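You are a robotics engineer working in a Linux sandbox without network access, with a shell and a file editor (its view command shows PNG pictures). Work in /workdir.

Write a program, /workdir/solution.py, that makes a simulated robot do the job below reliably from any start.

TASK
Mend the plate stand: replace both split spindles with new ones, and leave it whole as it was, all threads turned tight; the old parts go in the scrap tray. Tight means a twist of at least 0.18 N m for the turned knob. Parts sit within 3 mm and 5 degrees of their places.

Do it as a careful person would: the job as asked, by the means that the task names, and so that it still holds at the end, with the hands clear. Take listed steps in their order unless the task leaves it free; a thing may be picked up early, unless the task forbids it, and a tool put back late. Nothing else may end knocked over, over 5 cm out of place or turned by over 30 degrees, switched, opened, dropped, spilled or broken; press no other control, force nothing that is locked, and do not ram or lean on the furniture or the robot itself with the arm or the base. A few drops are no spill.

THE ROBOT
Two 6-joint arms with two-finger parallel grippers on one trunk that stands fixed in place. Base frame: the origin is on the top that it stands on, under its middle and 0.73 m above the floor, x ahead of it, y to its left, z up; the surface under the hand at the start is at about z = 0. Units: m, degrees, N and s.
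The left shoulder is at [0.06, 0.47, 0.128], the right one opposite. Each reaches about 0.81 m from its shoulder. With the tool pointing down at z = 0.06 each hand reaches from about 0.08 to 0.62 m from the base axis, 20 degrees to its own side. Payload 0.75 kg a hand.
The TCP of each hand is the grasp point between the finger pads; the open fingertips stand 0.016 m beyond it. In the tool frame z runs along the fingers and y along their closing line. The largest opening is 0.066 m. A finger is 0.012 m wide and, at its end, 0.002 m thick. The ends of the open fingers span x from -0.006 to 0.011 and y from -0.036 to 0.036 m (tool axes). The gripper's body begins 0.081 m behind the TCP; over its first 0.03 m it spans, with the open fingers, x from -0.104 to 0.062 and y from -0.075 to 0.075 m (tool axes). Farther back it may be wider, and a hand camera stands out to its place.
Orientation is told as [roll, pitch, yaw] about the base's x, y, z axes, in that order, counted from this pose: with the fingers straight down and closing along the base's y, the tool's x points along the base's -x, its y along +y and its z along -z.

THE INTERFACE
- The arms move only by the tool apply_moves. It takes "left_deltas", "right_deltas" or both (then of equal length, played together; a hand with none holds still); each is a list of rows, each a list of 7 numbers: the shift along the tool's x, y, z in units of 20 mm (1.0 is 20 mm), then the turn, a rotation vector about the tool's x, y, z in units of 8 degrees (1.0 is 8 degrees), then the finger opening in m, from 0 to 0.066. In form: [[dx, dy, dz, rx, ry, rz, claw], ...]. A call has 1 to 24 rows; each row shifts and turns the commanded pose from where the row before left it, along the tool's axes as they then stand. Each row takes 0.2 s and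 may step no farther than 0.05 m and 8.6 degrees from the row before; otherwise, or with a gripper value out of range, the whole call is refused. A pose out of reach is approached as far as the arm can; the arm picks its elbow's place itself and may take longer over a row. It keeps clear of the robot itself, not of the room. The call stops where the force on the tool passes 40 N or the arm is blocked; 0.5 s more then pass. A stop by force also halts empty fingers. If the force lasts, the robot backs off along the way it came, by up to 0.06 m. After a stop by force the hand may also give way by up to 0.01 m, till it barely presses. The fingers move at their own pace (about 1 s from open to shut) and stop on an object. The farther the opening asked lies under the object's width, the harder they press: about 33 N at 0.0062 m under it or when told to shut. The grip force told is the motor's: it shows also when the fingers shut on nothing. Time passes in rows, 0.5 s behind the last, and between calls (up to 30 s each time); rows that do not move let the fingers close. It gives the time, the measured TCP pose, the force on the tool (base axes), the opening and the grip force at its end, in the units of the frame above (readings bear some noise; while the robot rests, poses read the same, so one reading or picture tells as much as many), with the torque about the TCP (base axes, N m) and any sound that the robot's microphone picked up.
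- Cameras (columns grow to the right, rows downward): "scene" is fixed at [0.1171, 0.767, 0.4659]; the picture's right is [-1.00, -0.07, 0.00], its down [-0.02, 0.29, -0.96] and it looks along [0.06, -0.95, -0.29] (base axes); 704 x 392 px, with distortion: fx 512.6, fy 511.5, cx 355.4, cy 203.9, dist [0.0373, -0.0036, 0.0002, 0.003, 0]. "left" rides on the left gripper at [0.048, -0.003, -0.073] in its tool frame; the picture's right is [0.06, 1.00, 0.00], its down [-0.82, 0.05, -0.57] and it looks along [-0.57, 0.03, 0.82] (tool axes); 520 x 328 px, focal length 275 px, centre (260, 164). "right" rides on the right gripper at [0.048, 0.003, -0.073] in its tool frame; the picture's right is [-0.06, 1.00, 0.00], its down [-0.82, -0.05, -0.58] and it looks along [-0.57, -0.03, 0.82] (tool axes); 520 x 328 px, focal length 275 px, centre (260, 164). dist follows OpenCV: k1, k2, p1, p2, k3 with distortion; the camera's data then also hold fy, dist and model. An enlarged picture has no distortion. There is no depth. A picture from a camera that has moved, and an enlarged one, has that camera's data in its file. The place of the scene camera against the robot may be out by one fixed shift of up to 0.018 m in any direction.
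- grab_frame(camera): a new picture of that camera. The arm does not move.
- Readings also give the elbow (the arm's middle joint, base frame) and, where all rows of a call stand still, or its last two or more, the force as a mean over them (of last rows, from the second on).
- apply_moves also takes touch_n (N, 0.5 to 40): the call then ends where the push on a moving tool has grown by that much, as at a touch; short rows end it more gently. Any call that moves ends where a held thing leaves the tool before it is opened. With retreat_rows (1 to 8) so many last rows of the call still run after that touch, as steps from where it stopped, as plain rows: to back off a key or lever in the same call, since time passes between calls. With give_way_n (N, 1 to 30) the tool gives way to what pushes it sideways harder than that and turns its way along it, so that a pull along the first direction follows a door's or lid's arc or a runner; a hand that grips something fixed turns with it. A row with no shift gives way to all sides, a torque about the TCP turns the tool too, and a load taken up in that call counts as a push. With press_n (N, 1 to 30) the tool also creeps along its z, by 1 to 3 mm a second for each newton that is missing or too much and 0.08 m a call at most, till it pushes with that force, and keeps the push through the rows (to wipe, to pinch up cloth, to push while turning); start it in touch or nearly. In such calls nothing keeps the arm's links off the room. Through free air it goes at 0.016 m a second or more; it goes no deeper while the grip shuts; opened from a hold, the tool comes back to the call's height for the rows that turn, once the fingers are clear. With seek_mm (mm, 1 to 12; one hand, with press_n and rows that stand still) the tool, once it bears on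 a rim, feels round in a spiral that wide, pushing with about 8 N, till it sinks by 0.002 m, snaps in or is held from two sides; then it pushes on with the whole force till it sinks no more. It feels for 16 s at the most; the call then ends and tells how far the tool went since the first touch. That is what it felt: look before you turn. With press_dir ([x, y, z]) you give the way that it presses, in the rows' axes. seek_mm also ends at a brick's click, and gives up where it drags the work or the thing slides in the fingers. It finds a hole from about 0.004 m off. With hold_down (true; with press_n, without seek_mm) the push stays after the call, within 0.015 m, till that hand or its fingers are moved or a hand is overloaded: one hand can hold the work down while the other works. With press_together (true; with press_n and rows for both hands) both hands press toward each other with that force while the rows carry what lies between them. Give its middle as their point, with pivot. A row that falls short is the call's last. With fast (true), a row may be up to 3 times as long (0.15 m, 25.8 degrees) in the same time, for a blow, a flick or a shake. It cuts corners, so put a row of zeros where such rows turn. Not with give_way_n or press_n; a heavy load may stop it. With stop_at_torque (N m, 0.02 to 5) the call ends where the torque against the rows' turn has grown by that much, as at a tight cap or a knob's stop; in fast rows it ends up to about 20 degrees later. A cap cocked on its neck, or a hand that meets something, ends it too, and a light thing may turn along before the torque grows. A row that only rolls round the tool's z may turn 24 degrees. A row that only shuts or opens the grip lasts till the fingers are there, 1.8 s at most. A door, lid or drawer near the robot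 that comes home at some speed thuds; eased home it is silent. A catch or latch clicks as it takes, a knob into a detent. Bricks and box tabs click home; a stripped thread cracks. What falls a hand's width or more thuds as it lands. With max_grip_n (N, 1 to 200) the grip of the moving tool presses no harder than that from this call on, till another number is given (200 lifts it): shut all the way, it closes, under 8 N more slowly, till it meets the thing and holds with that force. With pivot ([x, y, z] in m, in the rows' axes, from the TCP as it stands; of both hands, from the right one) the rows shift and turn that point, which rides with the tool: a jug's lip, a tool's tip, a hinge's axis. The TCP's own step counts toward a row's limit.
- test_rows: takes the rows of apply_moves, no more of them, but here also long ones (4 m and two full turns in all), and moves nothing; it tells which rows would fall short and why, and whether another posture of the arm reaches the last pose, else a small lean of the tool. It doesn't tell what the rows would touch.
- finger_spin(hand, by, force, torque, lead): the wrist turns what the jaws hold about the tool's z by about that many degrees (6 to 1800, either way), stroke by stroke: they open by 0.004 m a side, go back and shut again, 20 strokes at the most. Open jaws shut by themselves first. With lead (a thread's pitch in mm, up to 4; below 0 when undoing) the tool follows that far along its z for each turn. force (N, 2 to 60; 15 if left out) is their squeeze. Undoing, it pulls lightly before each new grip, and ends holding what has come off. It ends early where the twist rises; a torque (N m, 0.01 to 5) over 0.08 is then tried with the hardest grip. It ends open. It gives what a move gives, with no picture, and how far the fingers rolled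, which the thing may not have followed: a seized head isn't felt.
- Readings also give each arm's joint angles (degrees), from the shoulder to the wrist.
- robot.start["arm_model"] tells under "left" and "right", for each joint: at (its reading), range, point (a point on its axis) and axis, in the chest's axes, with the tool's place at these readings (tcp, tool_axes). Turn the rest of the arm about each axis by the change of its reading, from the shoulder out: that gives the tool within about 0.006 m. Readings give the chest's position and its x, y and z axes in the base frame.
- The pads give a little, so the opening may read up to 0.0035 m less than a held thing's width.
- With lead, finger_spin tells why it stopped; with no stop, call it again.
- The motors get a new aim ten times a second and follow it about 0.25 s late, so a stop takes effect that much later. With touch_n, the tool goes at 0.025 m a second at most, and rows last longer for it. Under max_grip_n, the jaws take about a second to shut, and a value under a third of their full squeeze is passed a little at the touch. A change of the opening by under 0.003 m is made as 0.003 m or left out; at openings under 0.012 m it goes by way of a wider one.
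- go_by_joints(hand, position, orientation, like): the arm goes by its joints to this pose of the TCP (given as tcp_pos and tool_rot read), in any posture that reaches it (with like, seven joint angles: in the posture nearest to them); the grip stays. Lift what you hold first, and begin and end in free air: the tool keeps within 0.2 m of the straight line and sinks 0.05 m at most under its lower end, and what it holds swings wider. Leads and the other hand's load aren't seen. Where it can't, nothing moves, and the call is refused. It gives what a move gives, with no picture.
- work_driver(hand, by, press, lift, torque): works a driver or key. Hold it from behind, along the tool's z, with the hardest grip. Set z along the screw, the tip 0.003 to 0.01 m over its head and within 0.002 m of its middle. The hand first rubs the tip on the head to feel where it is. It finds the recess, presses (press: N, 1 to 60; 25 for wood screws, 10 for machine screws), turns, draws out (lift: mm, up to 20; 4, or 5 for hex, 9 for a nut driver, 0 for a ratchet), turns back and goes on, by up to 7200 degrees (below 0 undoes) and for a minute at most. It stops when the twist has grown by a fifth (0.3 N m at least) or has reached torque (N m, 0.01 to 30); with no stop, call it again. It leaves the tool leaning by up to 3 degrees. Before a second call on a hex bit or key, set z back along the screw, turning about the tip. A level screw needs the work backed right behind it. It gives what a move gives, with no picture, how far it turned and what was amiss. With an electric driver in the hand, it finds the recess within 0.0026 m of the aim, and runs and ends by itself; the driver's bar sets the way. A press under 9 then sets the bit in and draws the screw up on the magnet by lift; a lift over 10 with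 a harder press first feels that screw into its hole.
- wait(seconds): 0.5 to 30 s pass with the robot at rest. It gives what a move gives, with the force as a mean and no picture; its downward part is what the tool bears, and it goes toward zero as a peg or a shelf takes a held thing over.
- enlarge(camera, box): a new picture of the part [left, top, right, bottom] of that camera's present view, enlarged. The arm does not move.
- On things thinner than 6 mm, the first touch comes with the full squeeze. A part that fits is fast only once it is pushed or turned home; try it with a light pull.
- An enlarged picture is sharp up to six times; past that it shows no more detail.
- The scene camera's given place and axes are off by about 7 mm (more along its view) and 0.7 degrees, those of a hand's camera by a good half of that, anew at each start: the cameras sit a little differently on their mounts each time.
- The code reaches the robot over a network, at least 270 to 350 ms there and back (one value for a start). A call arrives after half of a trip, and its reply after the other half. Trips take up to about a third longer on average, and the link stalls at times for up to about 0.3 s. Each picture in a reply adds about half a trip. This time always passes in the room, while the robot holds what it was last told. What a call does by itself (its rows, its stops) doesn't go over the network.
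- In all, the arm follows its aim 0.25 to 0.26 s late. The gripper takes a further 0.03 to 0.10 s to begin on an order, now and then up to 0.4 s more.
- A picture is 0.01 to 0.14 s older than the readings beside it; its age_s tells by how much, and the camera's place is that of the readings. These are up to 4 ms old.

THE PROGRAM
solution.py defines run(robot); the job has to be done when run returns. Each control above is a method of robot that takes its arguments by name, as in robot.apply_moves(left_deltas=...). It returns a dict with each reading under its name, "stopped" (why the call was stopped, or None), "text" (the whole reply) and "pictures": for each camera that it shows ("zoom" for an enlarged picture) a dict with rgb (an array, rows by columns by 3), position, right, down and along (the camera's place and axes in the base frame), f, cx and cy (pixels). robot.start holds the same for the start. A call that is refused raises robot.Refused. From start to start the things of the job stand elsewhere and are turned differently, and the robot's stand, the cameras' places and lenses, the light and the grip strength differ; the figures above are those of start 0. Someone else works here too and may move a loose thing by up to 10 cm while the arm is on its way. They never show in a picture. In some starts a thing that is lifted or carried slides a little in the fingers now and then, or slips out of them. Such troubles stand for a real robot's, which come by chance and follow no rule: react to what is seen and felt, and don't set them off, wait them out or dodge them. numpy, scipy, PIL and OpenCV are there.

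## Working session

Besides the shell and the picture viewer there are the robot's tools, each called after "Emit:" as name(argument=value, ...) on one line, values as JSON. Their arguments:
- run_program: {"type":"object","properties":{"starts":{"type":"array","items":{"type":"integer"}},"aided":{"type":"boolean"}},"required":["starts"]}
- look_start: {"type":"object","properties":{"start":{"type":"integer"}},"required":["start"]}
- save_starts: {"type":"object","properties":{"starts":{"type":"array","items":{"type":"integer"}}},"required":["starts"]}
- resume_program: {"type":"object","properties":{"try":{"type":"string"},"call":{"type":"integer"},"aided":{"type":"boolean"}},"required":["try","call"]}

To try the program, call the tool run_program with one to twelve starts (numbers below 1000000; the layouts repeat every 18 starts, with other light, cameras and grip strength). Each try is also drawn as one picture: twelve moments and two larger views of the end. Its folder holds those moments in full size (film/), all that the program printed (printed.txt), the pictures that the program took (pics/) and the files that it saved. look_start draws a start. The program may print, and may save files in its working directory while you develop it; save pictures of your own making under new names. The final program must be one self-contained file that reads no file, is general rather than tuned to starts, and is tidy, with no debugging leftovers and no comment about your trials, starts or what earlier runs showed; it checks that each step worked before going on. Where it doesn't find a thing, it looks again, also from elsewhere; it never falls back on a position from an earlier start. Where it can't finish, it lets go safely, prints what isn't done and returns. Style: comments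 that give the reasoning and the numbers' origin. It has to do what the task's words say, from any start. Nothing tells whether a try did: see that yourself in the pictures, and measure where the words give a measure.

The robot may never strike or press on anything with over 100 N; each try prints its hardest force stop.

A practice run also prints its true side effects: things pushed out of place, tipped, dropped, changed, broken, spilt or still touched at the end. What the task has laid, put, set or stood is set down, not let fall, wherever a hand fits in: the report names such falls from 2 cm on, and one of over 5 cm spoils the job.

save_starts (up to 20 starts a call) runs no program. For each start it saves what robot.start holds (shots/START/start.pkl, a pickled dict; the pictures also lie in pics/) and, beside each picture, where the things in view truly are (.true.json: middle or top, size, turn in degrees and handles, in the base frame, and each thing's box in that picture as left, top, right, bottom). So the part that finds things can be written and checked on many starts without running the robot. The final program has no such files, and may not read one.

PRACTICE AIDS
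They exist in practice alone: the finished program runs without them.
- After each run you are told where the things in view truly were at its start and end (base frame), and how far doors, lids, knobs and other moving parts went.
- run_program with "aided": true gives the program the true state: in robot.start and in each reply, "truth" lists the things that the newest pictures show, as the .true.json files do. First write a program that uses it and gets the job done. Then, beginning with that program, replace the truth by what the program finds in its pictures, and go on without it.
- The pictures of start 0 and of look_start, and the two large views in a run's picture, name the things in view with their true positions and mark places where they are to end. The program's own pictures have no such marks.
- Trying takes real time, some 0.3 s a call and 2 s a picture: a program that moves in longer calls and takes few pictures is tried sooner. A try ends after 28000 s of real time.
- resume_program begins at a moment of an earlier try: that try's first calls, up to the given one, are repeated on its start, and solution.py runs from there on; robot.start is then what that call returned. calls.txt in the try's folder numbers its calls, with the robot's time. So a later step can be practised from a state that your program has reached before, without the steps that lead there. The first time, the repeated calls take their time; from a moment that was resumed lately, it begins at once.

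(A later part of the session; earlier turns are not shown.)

Emit:
run_program(starts=[0], aided=true)

```text
start 0: the program ran to its end; ended at 26 s after 20 calls; force stops 0; side effects: none; picture: runs/003_start0/film.png
truly, at the start (base frame, m): plate stand middle [0.367, -0.047, 0.094], turned -90.0 degrees; top rail middle [0.322, -0.047, 0.166], turned -90.0 degrees; spindle middle [0.107, 0.15, 0.082], turned -118.0 degrees; spindle middle [0.322, -0.024, 0.096], turned -90.0 degrees; spindle middle [0.153, 0.126, 0.082], turned -18.0 degrees; spindle middle [0.322, -0.118, 0.096], turned -90.0 degrees; turned knob middle [0.322, 0.071, 0.193], turned -90.0 degrees; turned knob middle [0.322, -0.165, 0.193], turned -90.0 degrees; split spindle middle [0.322, 0.023, 0.096], turned -90.0 degrees; split spindle middle [0.322, -0.071, 0.096], turned -90.0 degrees; scrap tray top [0.26, -0.255, 0.004], turned -90.0 degrees; spindle block middle [0.13, 0.138, 0.011], turned -118.0 degrees; scrap tray middle [0.26, -0.255, 0.015], turned -90.0 degrees; plate stand leaflet middle [0.577, 0.017, 0.133], turned -93.0 degrees
truly, at the end (base frame, m): plate stand middle [0.367, -0.047, 0.094], turned -90.0 degrees; top rail middle [0.322, -0.047, 0.166], turned -90.0 degrees; spindle middle [0.107, 0.15, 0.082], turned -118.0 degrees; spindle middle [0.322, -0.024, 0.096], turned -90.0 degrees; spindle middle [0.153, 0.126, 0.082], turned -18.0 degrees; spindle middle [0.322, -0.118, 0.096], turned -90.0 degrees; turned knob middle [0.322, 0.071, 0.193], turned -90.0 degrees; turned knob middle [0.322, -0.165, 0.193], turned -90.0 degrees; split spindle middle [0.322, 0.023, 0.096], turned -90.0 degrees; split spindle middle [0.322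, -0.071, 0.096], turned -90.0 degrees; scrap tray top [0.26, -0.255, 0.004], turned -90.0 degrees; spindle block middle [0.13, 0.138, 0.011], turned -118.0 degrees; scrap tray middle [0.26, -0.255, 0.015], turned -90.0 degrees
ght_tool_rot', 'right_ft_force', 'right_ft_torque', 'right_finger_gap', 'right_grip_force', 'right_joint angles', 'right_elbow', "left joints allow a turn about the tool's z of", 'chest position', 'chest axes', 'truth', 'pictures'])
GO left [0.26  0.127 0.33 ] [0, 0, 0] -> [0.2617, 0.1252, 0.3276] [0.4, 0.2, -0.2] [4.6, -7.2, 5.9] None [] 2.0 1.25
GO left [0.26  0.127 0.33 ] [0, 0, 0] -> [0.2617, 0.1252, 0.3276] [0.4, 0.2, -0.2] [3.1, -6.6, 4.9] None [] 3.1 0.93
1.55 times; it has an f, cx and cy of its own 2.032576322555542 {'position': array([0.1171, 0.767 , 0.4659]), 'right': array([-0.9978, -0.0666,  0.    ]), 'down': array([-0.0194,  0.29  , -0.9568]), 'along': array([ 0.0637, -0.9547, -0.2907]), 'f': 796.3, 'cx': 569.8, 'cy': 99.3, 'age_s': 0.106, 'rgb': (390, 704, 3)}
{'position': array([0.1171, 0.767 , 0.4659]), 'right': array([-0.9978, -0.0666,  0.    ]), 'down': array([-0.0194,  0.29  , -0.9568]), 'along': array([ 0.0637, -0.9547, -0.2907]), 'f': 1646.2, 'cx': 257.5, 'cy': -212.2, 'age_s': 0.067, 'rgb': (390, 704, 3)}
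{'position': array([0.2145, 0.1223, 0.4008]), 'right': array([-0.0574,  0.9984,  0.0069]), 'down': array([0.8188, 0.0431, 0.5725]), 'along': array([ 0.5712,  0.0386, -0.8199]), 'f': 506.6, 'cx': 306.1, 'cy': 25.8, 'age_s': 0.014, 'rgb': (328, 520, 3)}
taken 1.668945074081421
GO right [ 0.25 -0.3   0.33] [0, 0, 0] -> [0.2501, -0.2978, 0.3302] [0.4, 0.2, -0.2] [3.1, 4.4, 5.6] None [] 7.8 1.76
GO left [0.28 0.   0.33] [0, 0, 0] -> [0.2696, 0.0739, 0.3302] [0.2, 0.1, -0.3] [-5.1, 11.7, -8.8] None [] 9.0 1.42
GO left [0.22 0.   0.33] [0, 0, 0] -> [0.2103, 0.0689, 0.3242] [0.6, 0.0, -0.3] [4.3, -13.4, 9.1] None [] 11.0 1.18
GO left [ 0.2  -0.04  0.27] [0, -15, 0] -> [0.1955, 0.0432, 0.2852] [0.7, -9.8, -0.6] [3.2, -13.7, 6.9] None [] 12.3 2.39
GO left [ 0.2  -0.04  0.27] [0, 20, 0] -> [0.1941, 0.0469, 0.2917] [0.0, 24.9, -0.4] [-5.4, 10.2, -7.2] None [] 14.4 2.03
GO left [0.16 0.05 0.33] [0, 35, 0] -> [0.1627, 0.1325, 0.3494] [-0.5, 39.8, -0.3] [6.1, -8.2, 5.6] None [] 16.4 1.4
GO left [0.16 0.2  0.35] [0, 35, 0] -> [0.1619, 0.1334, 0.3494] [-0.4, 40.1, -0.3] [6.2, -9.2, 5.5] None [] 17.6 1.95
GO left [0.13 0.14 0.25] [0, 0, 90] -> [0.1257, 0.0834, 0.262] [6.9, 3.0, 83.8] [-0.3, 6.5, -3.8] None [] 20.8 2.35
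GO left [0.13 0.14 0.25] [0, 0, 0] -> [0.126, 0.0823, 0.2619] [5.7, 4.7, 69.9] [1.0, -1.2, -0.3] None [] 22.4 1.16
GO left [0.13 0.14 0.25] [0, 0, -90] -> [0.1253, 0.0834, 0.2621] [-4.5, 6.0, -20.7] [-1.6, 7.2, -4.8] None [] 25.7 4.15
```

```bash
cd /workdir; ls -R runs/003_start0 | head -80; cat runs/003_start0/printed.txt | cut -c1-1500; cat runs/003_start0/calls.txt | cut -c1-250
```

```text
runs/003_start0:
calls.txt
film
film.png
log.pkl
pics
printed.txt
solution.py

runs/003_start0/film:
00_0s.png
01_0s.png
02_5s.png
03_5s.png
04_11s.png
05_11s.png
06_16s.png
07_16s.png
08_22s.png
09_22s.png
10_26s.png
11_26s.png

runs/003_start0/pics:
000_left.json
000_left.png
000_right.json
000_right.png
000_scene.json
000_scene.png
004_zoom.json
004_zoom.png
005_zoom.json
005_zoom.png
006_zoom.json
006_zoom.png
007_zoom.json
007_zoom.png
009_left.json
009_left.png
012_zoom.json
012_zoom.png
017_zoom.json
017_zoom.png
/workdir/runs/003_start0 ['.link', 'solution.py', 'printed.txt', 'pics'] ['Refused', 'start']
[{'name': 'plate stand', 'centre': [0.367, -0.047, 0.094], 'size': [0.28, 0.15, 0.188], 'yaw': -90.0, 'tilt': 0, 'foot_top_z': [0.0, 0.188]}, {'name': 'top rail', 'centre': [0.322, -0.047, 0.166], 'size': [0.27, 0.026, 0.02], 'yaw': -90.0, 'tilt': 0, 'foot_top_z': [0.156, 0.176]}, {'name': 'spindle', 'centre': [0.107, 0.15, 0.082], 'size': [0.013, 0.013, 0.148], 'yaw': -118.0, 'tilt': 0, 'foot_top_z': [0.008, 0.156]}, {'name': 'spindle', 'centre': [0.322, -0.024, 0.096], 'size': [0.013, 0.013, 0.148], 'yaw': -90.0, 'tilt': 0, 'foot_top_z': [0.022, 0.17]}, {'name': 'spindle', 'centre': [0.153, 0.126, 0.082], 'size': [0.013, 0.013, 0.148], 'yaw': -18.0, 'tilt': 0, 'foot_top_z': [0.008, 0.156]}, {'name': 'spindle', 'centre': [0.322, -0.118, 0.096], 'size': [0.013, 0.013, 0.148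], 'yaw': -90.0, 'tilt': 0, 'foot_top_z': [0.022, 0.17]}, {'name': 'turned knob', 'centre': [0.322, 0.071, 0.193], 'size': [0.029, 0.029, 0.034], 'yaw': -90.0, 'tilt': 0, 'foot_top_z': [0.176, 0.21]}, {'name': 'turned knob', 'centre': [0.322, -0.165, 0.193], 'size': [0.029, 0.029, 0.034], 'yaw': -90.0, 'tilt': 0, 'foot_top_z': [0.176, 0.21]}, {'name': 'split spindle', 'centre': [0.322, 0.023, 0.096], 'size': [0.013, 0.013, 0.148], 'yaw': -90.0, 'tilt': 0, 'foot_top_z': [0.022, 0.17]}, {'name': 'split spindle', 'centre': [0.322, -0.071, 0.096], 'size': [0.013, 0.013, 0.148], 'yaw': -90.0, 'tilt': 0, 'foot_top_z': [0.022, 0.17]}, {'name': 'scrap tray', 'top': [0.26, -0.255, 0.004], 'size': [0.079, 0.184], 'ya
GO left [0.26  0.127 0.33 ] [0, 0, 0] -> [0.2616, 0.1254, 0.3276] [0.5, 0.3, -0.2] [4.5, -7.3, 5.4] None [] 1.0 1.18
time_s: 1.0
left_tcp_pos: [0.2616, 0.1254, 0.3276]
left_tool_rot: [0.5, 0.3, -0.2]
left_ft_force: [4.5, -7.3, 5.4]
left_ft_torque: [0.08, 0.06, -0.04]
left_finger_gap: 0.066
left_grip_force: 0.0
left_joint angles: [59.7, 13.2, 0.0, 53.1, 0.0, 114.3, 59.5]
left_elbow: [0.1242, 0.361, 0.4071]
right_tcp_pos: [0.2622, -0.1208, 0.3279]
right_tool_rot: [-1.0, 0.7, 0.3]
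right_ft_force: [-2.0, -4.0, -3.3]
right_ft_torque: [0.06, -0.1, -0.09]
right_finger_gap: 0.066
right_grip_force: 0.1
right_joint angles: [59.9, 15.0, 0.0, 50.3, 0.1, 115.9, 59.5]
right_elbow: [0.1281, -0.3528, 0.402]
left joints allow a turn about the tool's z of: [230.0, -110.0]
chest position: [0.0, -0.0001, 0.1281]
chest axes: [[1.0, 0.0, 0.0], [0.0, 1.0, 0.0], [0.0, 0.0, 1.0]]
dict_keys(['stopped', 'text', 'time_s', 'left_tcp_pos', 'left_tool_rot', 'left_ft_force', 'left_ft_torque', 'left_finger_gap', 'left_grip_force', 'left_joint angles', 'left_elbow', 'right_tcp_pos', 'right_tool_rot', 'right_ft_force', 'right_ft_torque', 'right_finger_gap', 'right_grip_force', 'right_joint angles', 'right_elbow', "left joints allow a turn about the tool's z of", 'chest position', 'chest axes', 'truth', 'pictures'])
GO left [0.26  0.127 0.33 ] [0, 0, 0] -> [0.2617, 0.1252, 0.3276] [0.4, 0.2, -0.2] [4.6, -7.2, 5.9] None [] 2.0 1.25
GO left [0.26  0.127 0.33 ] [0, 0, 0] -> [0.2617, 0.1252, 0.3276] [0.4, 0.2, -0.2] [3.1, -6.6, 4.9] None [] 3.1 0.93
1.55 times; it has an f, cx and cy of its own 2.032576322555542 {'position': array([0.1171, 0.767 , 0.4659]), 'right': array([-0.9978, -0.0666,  0.    ]), 'down': array([-0.0194,  0.29  , -0.9568]), 'along': array([ 0.0637, -0.9547, -0.2907]), 'f': 796.3, 'cx': 569.8, 'cy': 99.3, 'age_s': 0.106, 'rgb': (390, 704, 3)}
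{'position': array([0.1171, 0.767 , 0.4659]), 'right': array([-0.9978, -0.0666,  0.    ]), 'down': array([-0.0194,  0.29  , -0.9568]), 'along': array([ 0.0637, -0.9547, -0.2907]), 'f': 1646.2, 'cx': 257.5, 'cy': -212.2, 'age_s': 0.067, 'rgb': (390, 704, 3)}
{'position': array([0.2145, 0.1223, 0.4008]), 'right': array([-0.0574,  0.9984,  0.0069]), 'down': array([0.8188, 0.0431, 0.5725]), 'along': array([ 0.5712,  0.0386, -0.8199]), 'f': 506.6, 'cx': 306.1, 'cy': 25.8, 'age_s': 0.014, 'rgb': (328, 520, 3)}
taken 1.668945074081421
GO right [ 0.25 -0.3   0.33] [0, 0, 0] -> [0.2501, -0.2978, 0.3302] [0.4, 0.2, -0.2] [3.1, 4.4, 5.6] None [] 7.8 1.76
GO left [0.28 0.   0.33] [0, 0, 0] -> [0.2696, 0.0739, 0.3302] [0.2, 0.1, -0.3] [-5.1, 11.7, -8.8] None [] 9.0 1.42
GO left [0.22 0.   0.33] [0, 0, 0] -> [0.2103, 0.0689, 0.3242] [0.6, 0.0, -0.3] [4.3, -13.4, 9.1] None [] 11.0 1.18
GO left [ 0.2  -0.04  0.27] [0, -15, 0] -> [0.1955, 0.0432, 0.2852] [0.7, -9.8, -0.6] [3.2, -13.7, 6.9] None [] 12.3 2.39
GO left [ 0.2  -0.04  0.27] [0, 20, 0] -> [0.1941, 0.0469, 0.2917] [0.0, 24.9, -0.4] [-5.4, 10.2, -7.2] None [] 14.4 2.03
GO left [0.16 0.05 0.33] [0, 35, 0] -> [0.1627, 0.1325, 0.3494] [-0.5, 39.8, -0.3] [6.1, -8.2, 5.6] None [] 16.4 1.4
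GO left [0.16 0.2  0.35] [0, 35, 0] -> [0.1619, 0.1334, 0.3494] [-0.4, 40.1, -0.3] [6.2, -9.2, 5.5] None [] 17.6 1.95
GO left [0.13 0.14 0.25] [0, 0, 90] -> [0.1257, 0.0834, 0.262] [6.9, 3.0, 83.8] [-0.3, 6.5, -3.8] None [] 20.8 2.35
GO left [0.13 0.14 0.25] [0, 0, 0] -> [0.126, 0.0823, 0.2619] [5.7, 4.7, 69.9] [1.0, -1.2, -0.3] None [] 22.4 1.16
GO left [0.13 0.14 0.25] [0, 0, -90] -> [0.1253, 0.0834, 0.2621] [-4.5, 6.0, -20.7] [-1.6, 7.2, -4.8] None [] 25.7 4.15
1 1.0 s apply_moves
2 2.0 s apply_moves
3 3.1 s apply_moves
4 3.5 s enlarge
5 4.0 s enlarge
6 4.6 s enlarge
7 5.2 s enlarge
8 5.7 s grab_frame
9 7.8 s apply_moves
10 9.0 s apply_moves
11 9.4 s enlarge
12 11.0 s apply_moves
13 12.3 s apply_moves
14 14.4 s apply_moves
15 14.8 s enlarge
16 16.4 s apply_moves
17 17.6 s apply_moves
18 20.8 s apply_moves
19 22.4 s apply_moves
20 25.7 s apply_moves
```

View /workdir/runs/003_start0/film.png

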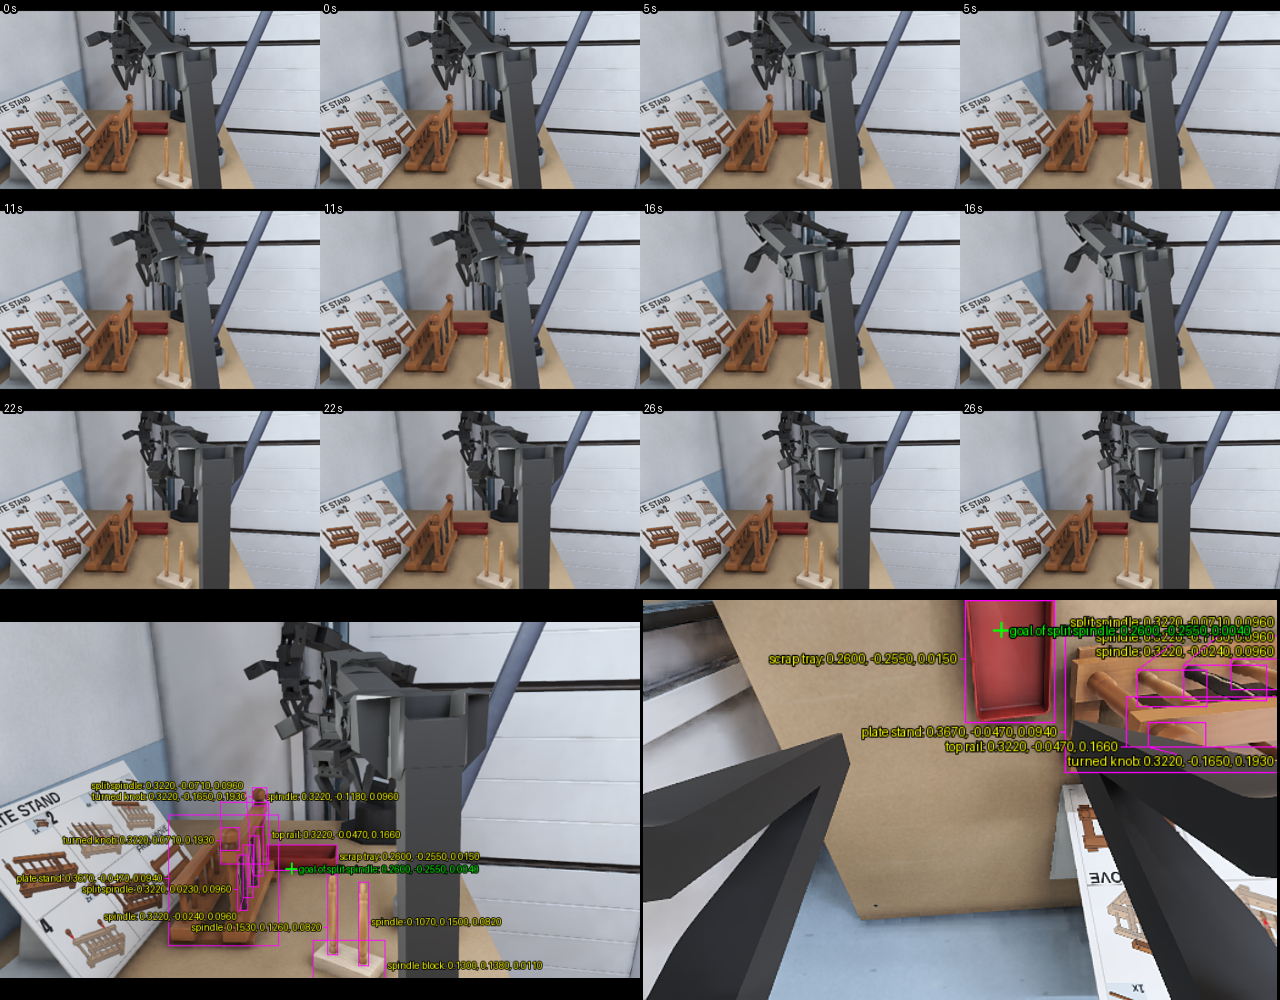

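```bash
cd /workdir/runs/003_start0/pics; python3 -c "
from PIL import Image
W=Image.new('RGB',(704*3,780))
for k,n in enumerate(['004_zoom','005_zoom','006_zoom','007_zoom','012_zoom','017_zoom']):
    W.paste(Image.open(n+'.png'),((k%3)*704,(k//3)*390))
W.save('/tmp/a.png')
"
```

```text
(no output)
```

View /tmp/a.png

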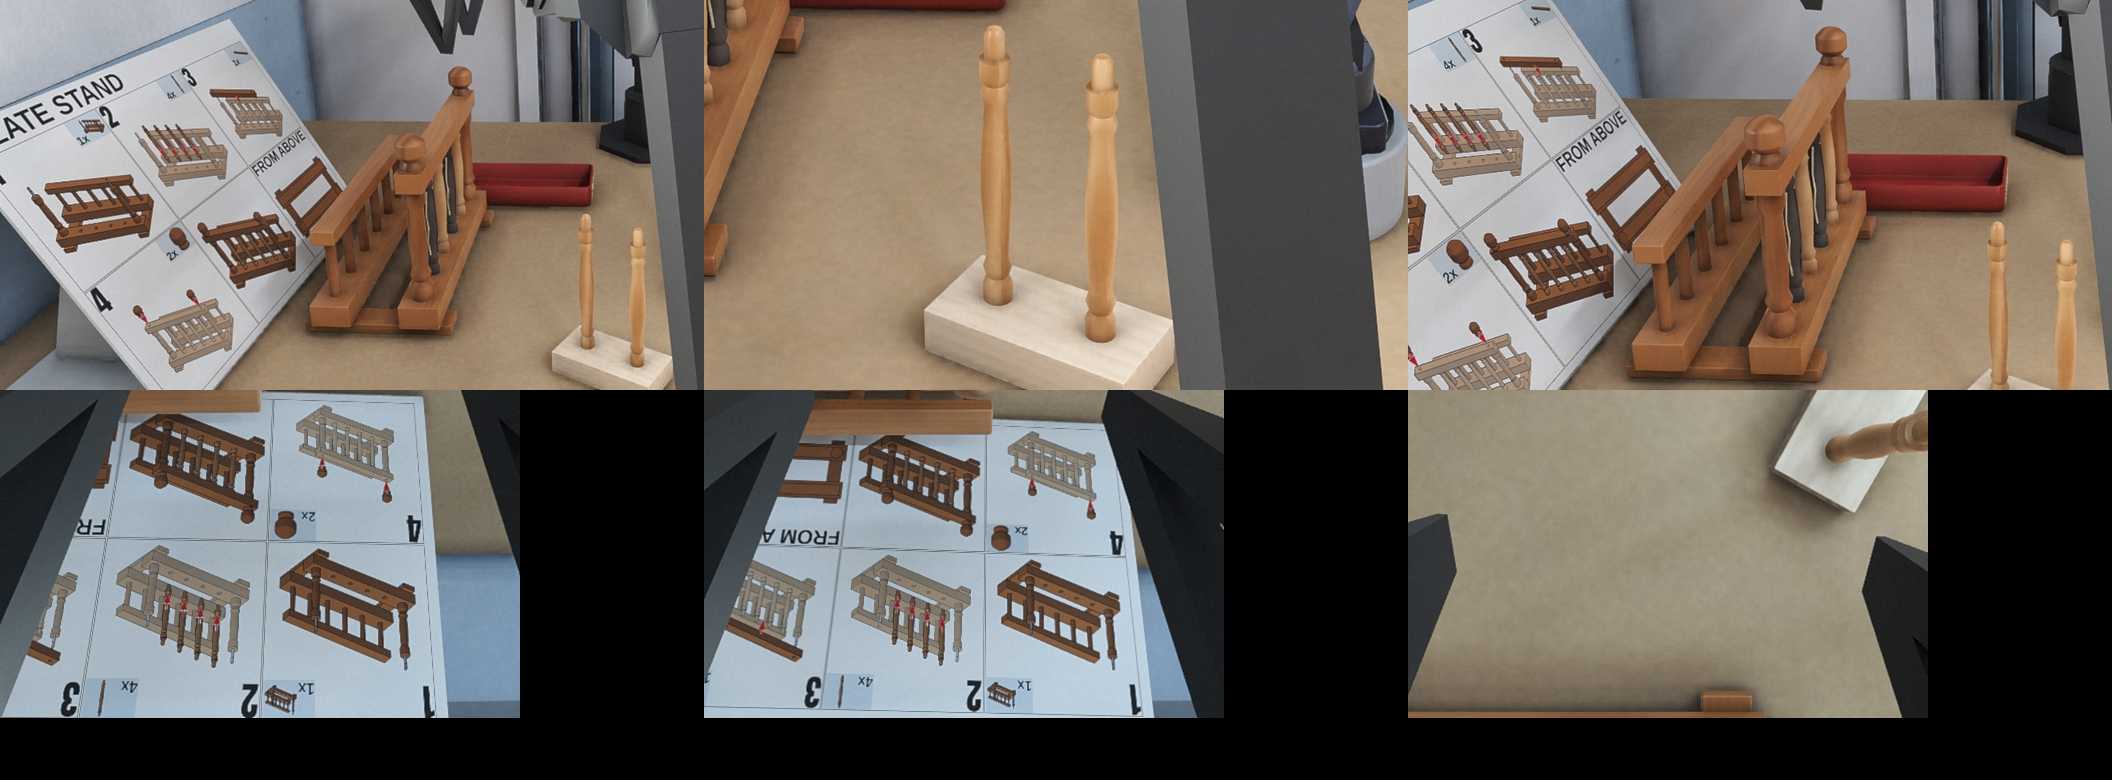

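```bash
mkdir -p /workdir/dev; cd /workdir; cat > dev/ex.py <<'E'
"""exploration helpers"""
import numpy as np, pickle, os, time
from scipy.spatial.transform import Rotation as Rot
np.set_printoptions(precision=4,suppress=True,linewidth=160)
R0=np.diag([-1.,1,-1])
def rpy2R(r): return Rot.from_euler('xyz',r,degrees=True).as_matrix()@R0
def R2rpy(R): return Rot.from_matrix(R@R0).as_euler('xyz',degrees=True)
def rows_to(p0,Ra,p1,Rb,g,step=0.04,ang=8.0,n=None):
    rv=Rot.from_matrix(Ra.T@Rb).as_rotvec()
    n=n or max(1,int(np.ceil(max(np.linalg.norm(p1-p0)/step,np.degrees(np.linalg.norm(rv))/ang))))
    rows=[];R=Ra.copy()
    for i in range(n):
        d=R.T@(p1-p0)/n
        rows.append([*(d/0.02),*(np.degrees(rv)/n/8),g]); R=R@Rot.from_rotvec(rv/n).as_matrix()
    return [[float(x) for x in r] for r in rows]
E
cat > solution.py <<'E'
import sys; sys.path.insert(0,'/workdir/dev')
from ex import *
def run(robot):
    def mv(h,rows,**k):
        t=time.time()
        r=robot.apply_moves(**{h+'_deltas':rows},**k)
        print(h,len(rows),rows[0],'->',r[h+'_tcp_pos'],r[h+'_tool_rot'],r[h+'_ft_force'],r['stopped'],r['time_s'],round(time.time()-t,2))
        return r
    g=0.066
    mv('left',[[0,0,2,0,0,0,g]]*2)
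    for i in range(8): mv('left',[[0,0.05,0,0,0,0,g]])
    for i in range(8): mv('left',[[0,-0.05,0,0,0,0,g]])
    for i in range(8): mv('left',[[0,0,-0.05,0,0,0,g]])
    for i in range(8): mv('left',[[0,0,0.05,0,0,0,g]])
    for i in range(6): mv('left',[[0,0,0,0,0,0.3/8,g]])
    for i in range(3): mv('left',[[0,0,0,0,0,0,g]]*3)
    r=robot.test_rows(left_deltas=[[0,-3,0,0,0,0,g]]*4); print(r)
    r=robot.test_rows(left_deltas=[[0,3,0,0,0,0,g]]*2); print(r)
    r=robot.go_by_joints(hand='left',position=[0.25,0.25,0.25],orientation=[0,0,30]); print(r['text'])
    mv('left',[[0,0,0,0,0,0,g]]*3)
    r=robot.wait(seconds=1); print(r['text'])
    r=mv('left',[[0,-2,-1,0,0,0,g]]*8); print(r['text'])
    mv('left',[[0,0,0,0,0,0,g]]*3)
    r=mv('left',[[0,2,0,0,0,0,g]]*2); 
    r=robot.grab_frame(camera='left'); print({k:v for k,v in r.items() if k!='pictures'})
E
```

```text
(no output)
```

Emit:
run_program(starts=[0])

```text
start 0: the program ran to its end; ended at 58 s after 51 calls; force stops 0; side effects: none; picture: runs/004_start0/film.png
truly, at the start (base frame, m): plate stand middle [0.367, -0.047, 0.094], turned -90.0 degrees; top rail middle [0.322, -0.047, 0.166], turned -90.0 degrees; spindle middle [0.107, 0.15, 0.082], turned -118.0 degrees; spindle middle [0.322, -0.024, 0.096], turned -90.0 degrees; spindle middle [0.153, 0.126, 0.082], turned -18.0 degrees; spindle middle [0.322, -0.118, 0.096], turned -90.0 degrees; turned knob middle [0.322, 0.071, 0.193], turned -90.0 degrees; turned knob middle [0.322, -0.165, 0.193], turned -90.0 degrees; split spindle middle [0.322, 0.023, 0.096], turned -90.0 degrees; split spindle middle [0.322, -0.071, 0.096], turned -90.0 degrees; scrap tray top [0.26, -0.255, 0.004], turned -90.0 degrees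; spindle block middle [0.13, 0.138, 0.011], turned -118.0 degrees; scrap tray middle [0.26, -0.255, 0.015], turned -90.0 degrees; plate stand leaflet middle [0.577, 0.017, 0.133], turned -93.0 degrees
truly, at the end (base frame, m): plate stand middle [0.367, -0.047, 0.094], turned -90.0 degrees; top rail middle [0.322, -0.047, 0.166], turned -90.0 degrees; spindle middle [0.107, 0.15, 0.082], turned -118.0 degrees; spindle middle [0.322, -0.024, 0.096], turned -90.0 degrees; spindle middle [0.153, 0.126, 0.082], turned -18.0 degrees; spindle middle [0.322, -0.118, 0.096], turned -90.0 degrees; turned knob middle [0.322, 0.071, 0.193], turned -90.0 degrees; turned knob middle [0.322, -0.165, 0.193], turned -90.0 degrees; split spindle middle [0.322, 0.023, 0.096], turned -90.0 degrees; split spindle middle [0.322, -0.071, 0.096], turned -90.0 degrees; scrap tray top [0.26, -0.255, 0.004], turned -90.0 degrees; scrap tray middle [0.26, -0.255, 0.015], turned -90.0 degrees; spindle block middle [0.13, 0.138, 0.011], turned -118.0 degrees; plate stand leaflet middle [0.577, 0.017, 0.133], turned -93.0 degrees
_tool_rot: [-0.9, 0.7, 0.4]
right_ft_force: [-0.8, -1.1, -0.2]
right_ft_torque: [0.0, -0.02, 0.01]
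right_finger_gap: 0.066
right_grip_force: 0.2
right_joint angles: [59.8, 15.1, 0.0, 50.1, 0.2, 116.0, 59.5]
right_elbow: [0.1281, -0.3528, 0.402]
chest position: [0.0, -0.0001, 0.1281]
chest axes: [[1.0, 0.0, 0.0], [0.0, 1.0, 0.0], [0.0, 0.0, 1.0]]
left 3 [0, 0, 0, 0, 0, 0, 0.066] -> [0.2493, 0.2482, 0.2452] [1.1, 0.3, 29.5] [2.1, -3.3, 2.4] None 50.8 2.31
time_s: 52.7
left_tcp_pos: [0.2493, 0.2484, 0.2451]
left_tool_rot: [1.1, 0.3, 29.6]
left_ft_force: [2.9, -2.8, 0.9]
left_mean force: [1.5, -2.88, 1.66]
left_ft_torque: [-0.05, 0.0, -0.07]
left_finger_gap: 0.066
left_grip_force: 0.0
left_joint angles: [49.5, -12.0, 0.0, 100.0, 0.1, 93.2, 79.0]
left_elbow: [0.0571, 0.4729, 0.4341]
right_tcp_pos: [0.2624, -0.1204, 0.3282]
right_tool_rot: [-0.9, 0.7, 0.4]
right_ft_force: [0.3, -0.8, 0.5]
right_mean force: [-0.2, -0.31, -0.24]
right_ft_torque: [-0.02, -0.03, -0.03]
right_finger_gap: 0.066
right_grip_force: 0.1
right_joint angles: [59.8, 15.1, 0.0, 50.1, 0.2, 116.0, 59.5]
right_elbow: [0.1281, -0.3528, 0.402]
chest position: [0.0, -0.0001, 0.1281]
chest axes: [[1.0, 0.0, 0.0], [0.0, 1.0, 0.0], [0.0, 0.0, 1.0]]
left 8 [0, -2, -1, 0, 0, 0, 0.066] -> [0.3346, 0.1079, 0.317] [1.4, 0.2, 30.1] [6.7, -8.4, 6.0] None 54.8 2.49
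time_s: 54.8
left_tcp_pos: [0.3346, 0.1079, 0.317]
left_tool_rot: [1.4, 0.2, 30.1]
left_ft_force: [6.7, -8.4, 6.0]
left_ft_torque: [0.04, 0.03, -0.07]
left_finger_gap: 0.066
left_grip_force: 0.2
left_joint angles: [52.8, 32.1, 0.0, 24.3, 0.1, 125.1, 83.0]
left_elbow: [0.187, 0.3031, 0.351]
left hand out of reach, approached as far as the arm can: row 5 (row 5: joint 5 at its end (1 is at the shoulder); short by 0.045 m and 0.0 degrees)
right_tcp_pos: [0.2624, -0.1204, 0.3282]
right_tool_rot: [-0.9, 0.7, 0.4]
right_ft_force: [0.2, -0.5, 0.1]
right_ft_torque: [-0.03, -0.03, -0.02]
right_finger_gap: 0.066
right_grip_force: 0.0
right_joint angles: [59.8, 15.1, 0.0, 50.1, 0.2, 116.0, 59.5]
right_elbow: [0.1281, -0.3528, 0.402]
left joints allow a turn about the tool's z of: [250.0, -90.0]
chest position: [0.0, -0.0001, 0.1281]
chest axes: [[1.0, 0.0, 0.0], [0.0, 1.0, 0.0], [0.0, 0.0, 1.0]]
left 3 [0, 0, 0, 0, 0, 0, 0.066] -> [0.3345, 0.1079, 0.3171] [1.4, 0.2, 30.1] [3.5, -3.9, 2.6] None 56.3 2.26
left 2 [0, 2, 0, 0, 0, 0, 0.066] -> [0.2923, 0.1749, 0.3221] [1.1, 0.2, 30.1] [5.7, -7.9, 7.2] None 57.6 1.66
{'stopped': None, 'text': 'taken', 'taken': ''}
```

```bash
cd /workdir; cat $(ls -d runs/* | tail -1)/printed.txt | cut -c1-900
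```

```text
left 2 [0, 0, 2, 0, 0, 0, 0.066] -> [0.2606, 0.1267, 0.2454] [1.6, 1.0, -0.2] [5.1, -9.3, 3.4] None 1.2 1.07
left 1 [0, 0.05, 0, 0, 0, 0, 0.066] -> [0.2604, 0.127, 0.2449] [1.4, 0.9, -0.2] [5.4, -10.1, 3.6] None 2.3 0.98
left 1 [0, 0.05, 0, 0, 0, 0, 0.066] -> [0.2597, 0.1282, 0.2444] [1.4, 0.9, -0.2] [5.1, -9.3, 3.8] None 3.4 0.81
left 1 [0, 0.05, 0, 0, 0, 0, 0.066] -> [0.2594, 0.1294, 0.2449] [1.4, 0.9, -0.2] [4.9, -8.1, 4.5] None 4.4 0.91
left 1 [0, 0.05, 0, 0, 0, 0, 0.066] -> [0.2593, 0.1296, 0.2449] [1.4, 0.9, -0.2] [5.9, -9.7, 3.9] None 5.5 0.99
left 1 [0, 0.05, 0, 0, 0, 0, 0.066] -> [0.2591, 0.1305, 0.2446] [1.4, 0.9, -0.2] [4.5, -9.7, 3.9] None 6.6 1.84
left 1 [0, 0.05, 0, 0, 0, 0, 0.066] -> [0.2589, 0.1316, 0.2443] [1.4, 0.9, -0.2] [4.3, -9.7, 4.4] None 7.7 1.03
left 1 [0, 0.05, 0, 0, 0, 0, 0.066] -> [0.259, 0.1326, 0.2448] [1.4, 0.9, -0.2] [5.0, -10.4, 4.4] None 8.8 0.89
left 1 [0, 0.05, 0, 0, 0, 0, 0.066] -> [0.259, 0.1338, 0.2444] [1.4, 0.9, -0.2] [5.1, -9.8, 4.2] None 9.9 0.89
left 1 [0, -0.05, 0, 0, 0, 0, 0.066] -> [0.2589, 0.1339, 0.2444] [1.5, 0.9, -0.2] [1.3, -4.9, 0.0] None 11.0 0.89
left 1 [0, -0.05, 0, 0, 0, 0, 0.066] -> [0.2589, 0.1341, 0.2445] [1.5, 0.9, -0.2] [-0.2, -1.8, -2.7] None 12.2 1.52
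left 1 [0, -0.05, 0, 0, 0, 0, 0.066] -> [0.2589, 0.1341, 0.2446] [1.5, 0.9, -0.2] [-0.1, -0.3, -0.9] None 13.3 0.89
left 1 [0, -0.05, 0, 0, 0, 0, 0.066] -> [0.2589, 0.1341, 0.2448] [1.4, 0.9, -0.2] [-1.0, 2.1, -2.8] None 14.3 0.81
left 1 [0, -0.05, 0, 0, 0, 0, 0.066] -> [0.2589, 0.1341, 0.2449] [1.4, 0.9, -0.2] [-2.7, 5.8, -4.4] None 15.5 0.86
left 1 [0, -0.05, 0, 0, 0, 0, 0.066] -> [0.259, 0.1336, 0.2463] [1.3, 0.8, -0.2] [-4.1, 7.4, -6.0] None 16.6 0.84
left 1 [0, -0.05, 0, 0, 0, 0, 0.066] -> [0.2595, 0.1328, 0.2471] [1.2, 0.7, -0.1] [-4.2, 9.1, -6.7] None 17.6 1.55
left 1 [0, -0.05, 0, 0, 0, 0, 0.066] -> [0.26, 0.1317, 0.2473] [1.2, 0.7, -0.1] [-4.4, 8.7, -6.2] None 18.7 0.92
left 1 [0, 0, -0.05, 0, 0, 0, 0.066] -> [0.26, 0.1316, 0.2475] [1.2, 0.7, -0.1] [-3.0, 7.9, -4.2] None 19.8 0.91
left 1 [0, 0, -0.05, 0, 0, 0, 0.066] -> [0.2597, 0.1314, 0.2486] [1.2, 0.7, -0.1] [-3.8, 8.1, -5.7] None 20.9 0.98
left 1 [0, 0, -0.05, 0, 0, 0, 0.066] -> [0.2599, 0.1313, 0.2497] [1.2, 0.7, -0.1] [-4.7, 9.3, -5.0] None 21.9 0.95
left 1 [0, 0, -0.05, 0, 0, 0, 0.066] -> [0.26, 0.1313, 0.2512] [1.2, 0.8, -0.1] [-4.2, 8.8, -5.3] None 23.1 1.51
left 1 [0, 0, -0.05, 0, 0, 0, 0.066] -> [0.26, 0.1314, 0.2525] [1.2, 0.8, -0.1] [-5.0, 8.8, -5.3] None 24.2 0.86
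left 1 [0, 0, -0.05, 0, 0, 0, 0.066] -> [0.2601, 0.1312, 0.2527] [1.2, 0.7, -0.1] [-4.0, 8.3, -4.8] None 25.2 0.97
left 1 [0, 0, -0.05, 0, 0, 0, 0.066] -> [0.2598, 0.1317, 0.2528] [1.3, 0.8, -0.1] [-3.1, 6.2, -5.1] None 26.3 0.83
left 1 [0, 0, -0.05, 0, 0, 0, 0.066] -> [0.2599, 0.1311, 0.2546] [1.2, 0.7, -0.1] [-4.2, 9.5, -6.2] None 27.4 0.83
left 1 [0, 0, 0.05, 0, 0, 0, 0.066] -> [0.26, 0.1309, 0.2547] [1.1, 0.7, -0.1] [-1.4, 3.9, -2.7] None 28.5 1.68
left 1 [0, 0, 0.05, 0, 0, 0, 0.066] -> [0.2602, 0.1303, 0.2548] [1.0, 0.6, -0.1] [-0.4, 1.3, 0.9] None 29.6 0.88
left 1 [0, 0, 0.05, 0, 0, 0, 0.066] -> [0.2606, 0.1295, 0.2546] [0.8, 0.5, -0.1] [1.9, -2.5, 2.1] None 30.6 0.76
left 1 [0, 0, 0.05, 0, 0, 0, 0.066] -> [0.2605, 0.1295, 0.2545] [0.8, 0.5, -0.1] [2.0, -1.9, 3.1] None 31.7 0.92
left 1 [0, 0, 0.05, 0, 0, 0, 0.066] -> [0.2608, 0.129, 0.2543] [0.7, 0.4, -0.1] [2.0, -1.4, 4.1] None 32.8 1.16
left 1 [0, 0, 0.05, 0, 0, 0, 0.066] -> [0.2608, 0.1291, 0.252] [0.8, 0.5, -0.1] [3.0, -4.0, 3.3] None 33.9 2.11
left 1 [0, 0, 0.05, 0, 0, 0, 0.066] -> [0.2609, 0.1288, 0.251] [0.8, 0.5, -0.1] [2.0, -3.1, 4.5] None 35.0 1.17
left 1 [0, 0, 0.05, 0, 0, 0, 0.066] -> [0.261, 0.1285, 0.2501] [0.7, 0.5, -0.1] [3.1, -3.9, 3.9] None 36.0 1.19
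left 1 [0, 0, 0, 0, 0, 0.0375, 0.066] -> [0.2609, 0.1285, 0.2499] [0.7, 0.5, -0.1] [1.8, -2.7, 3.3] None 37.1 1.21
left 1 [0, 0, 0, 0, 0, 0.0375, 0.066] -> [0.2608, 0.1284, 0.2476] [0.8, 0.5, -0.3] [3.5, -6.0, 4.0] None 38.2 1.24
left 1 [0, 0, 0, 0, 0, 0.0375, 0.066] -> [0.2606, 0.1286, 0.2475] [0.8, 0.5, -0.5] [1.5, -2.8, 1.4] None 39.3 1.94
left 1 [0, 0, 0, 0, 0, 0.0375, 0.066] -> [0.2606, 0.129, 0.2476] [0.9, 0.6, -0.7] [-0.3, 0.2, -0.4] None 40.4 1.34
left 1 [0, 0, 0, 0, 0, 0.0375, 0.066] -> [0.2606, 0.129, 0.2476] [0.9, 0.6, -1.3] [1.4, -2.2, 1.5] None 41.5 1.25
left 1 [0, 0, 0, 0, 0, 0.0375, 0.066] -> [0.2606, 0.1291, 0.2476] [0.9, 0.6, -1.5] [1.2, -2.7, 1.9] None 42.6 1.18
left 3 [0, 0, 0, 0, 0, 0, 0.066] -> [0.2605, 0.1291, 0.2475] [0.9, 0.6, -1.5] [0.9, -0.8, 2.1] None 44.0 1.49
left 3 [0, 0, 0, 0, 0, 0, 0.066] -> [0.2604, 0.1291, 0.2474] [0.9, 0.6, -1.5] [1.4, -1.6, 1.8] None 45.5 2.29
left 3 [0, 0, 0, 0, 0, 0, 0.066] -> [0.2604, 0.1291, 0.2473] [1.0, 0.6, -1.5] [0.2, -2.4, 1.7] None 47.0 1.69
{'stopped': None, 'text': 'left hand would fall short: row 3, 4 (row 3: joint 5 at its end (1 is at the shoulder); short by 0.05 m and 0.0 degrees; no clear posture reaches the last pose from here)', 'left hand would fall short': 'row 3, 4 (row 3: joint 5 at its end (1 is at the shoulder); short by 0.05 m and 0.0 degrees; no clear posture reaches the last pose from here)', 'pictures': {}}
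{'stopped': None, 'text': 'every row is in reach', 'every row is in reach': '', 'pictures': {}}
time_s: 49.4
left_tcp_pos: [0.2496, 0.2474, 0.2452]
left_tool_rot: [0.9, 0.2, 29.2]
left_ft_force: [4.7, -5.4, 3.4]
left_ft_torque: [0.0, 0.07, -0.09]
left_finger_gap: 0.066
left_grip_force: 0.0
left_joint angles: [49.5, -12.0, 0.0, 99.9, 0.1, 93.0, 78.7]
left_elbow: [0.0571, 0.4729, 0.4341]
right_tcp_pos: [0.2624, -0.1204, 0.3282]
right_tool_rot: [-0.9, 0.7, 0.4]
right_ft_force: [-0.8, -1.1, -0.2]
right_ft_torque: [0.0, -0.02, 0.01]
right_finger_gap: 0.066
right_grip_force: 0.2
right_joint angles: [59.8, 15.1, 0.0, 50.1, 0.2, 116.0, 59.5]
right_elbow: [0.1281, -0.3528, 0.402]
chest position: [0.0, -0.0001, 0.1281]
chest axes: [[1.0, 0.0, 0.0], [0.0, 1.0, 0.0], [0.0, 0.0, 1.0]]
left 3 [0, 0, 0, 0, 0, 0, 0.066] -> [0.2493, 0.2482, 0.2452] [1.1, 0.3, 29.5] [2.1, -3.3, 2.4] None 50.8 2.31
time_s: 52.7
left_tcp_pos: [0.2493, 0.2484, 0.2451]
left_tool_rot: [1.1, 0.3, 29.6]
left_ft_force: [2.9, -2.8, 0.9]
left_mean force: [1.5, -2.88, 1.66]
left_ft_torque: [-0.05, 0.0, -0.07]
left_finger_gap: 0.066
left_grip_force: 0.0
left_joint angles: [49.5, -12.0, 0.0, 100.0, 0.1, 93.2, 79.0]
left_elbow: [0.0571, 0.4729, 0.4341]
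right_tcp_pos: [0.2624, -0.1204, 0.3282]
right_tool_rot: [-0.9, 0.7, 0.4]
right_ft_force: [0.3, -0.8, 0.5]
right_mean force: [-0.2, -0.31, -0.24]
right_ft_torque: [-0.02, -0.03, -0.03]
right_finger_gap: 0.066
right_grip_force: 0.1
right_joint angles: [59.8, 15.1, 0.0, 50.1, 0.2, 116.0, 59.5]
right_elbow: [0.1281, -0.3528, 0.402]
chest position: [0.0, -0.0001, 0.1281]
chest axes: [[1.0, 0.0, 0.0], [0.0, 1.0, 0.0], [0.0, 0.0, 1.0]]
left 8 [0, -2, -1, 0, 0, 0, 0.066] -> [0.3346, 0.1079, 0.317] [1.4, 0.2, 30.1] [6.7, -8.4, 6.0] None 54.8 2.49
time_s: 54.8
left_tcp_pos: [0.3346, 0.1079, 0.317]
left_tool_rot: [1.4, 0.2, 30.1]
left_ft_force: [6.7, -8.4, 6.0]
left_ft_torque: [0.04, 0.03, -0.07]
left_finger_gap: 0.066
left_grip_force: 0.2
left_joint angles: [52.8, 32.1, 0.0, 24.3, 0.1, 125.1, 83.0]
left_elbow: [0.187, 0.3031, 0.351]
left hand out of reach, approached as far as the arm can: row 5 (row 5: joint 5 at its end (1 is at the shoulder); short by 0.045 m and 0.0 degrees)
right_tcp_pos: [0.2624, -0.1204, 0.3282]
right_tool_rot: [-0.9, 0.7, 0.4]
right_ft_force: [0.2, -0.5, 0.1]
right_ft_torque: [-0.03, -0.03, -0.02]
right_finger_gap: 0.066
right_grip_force: 0.0
right_joint angles: [59.8, 15.1, 0.0, 50.1, 0.2, 116.0, 59.5]
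right_elbow: [0.1281, -0.3528, 0.402]
left joints allow a turn about the tool's z of: [250.0, -90.0]
chest position: [0.0, -0.0001, 0.1281]
chest axes: [[1.0, 0.0, 0.0], [0.0, 1.0, 0.0], [0.0, 0.0, 1.0]]
left 3 [0, 0, 0, 0, 0, 0, 0.066] -> [0.3345, 0.1079, 0.3171] [1.4, 0.2, 30.1] [3.5, -3.9, 2.6] None 56.3 2.26
left 2 [0, 2, 0, 0, 0, 0, 0.066] -> [0.2923, 0.1749, 0.3221] [1.1, 0.2, 30.1] [5.7, -7.9, 7.2] None 57.6 1.66
{'stopped': None, 'text': 'taken', 'taken': ''}
```

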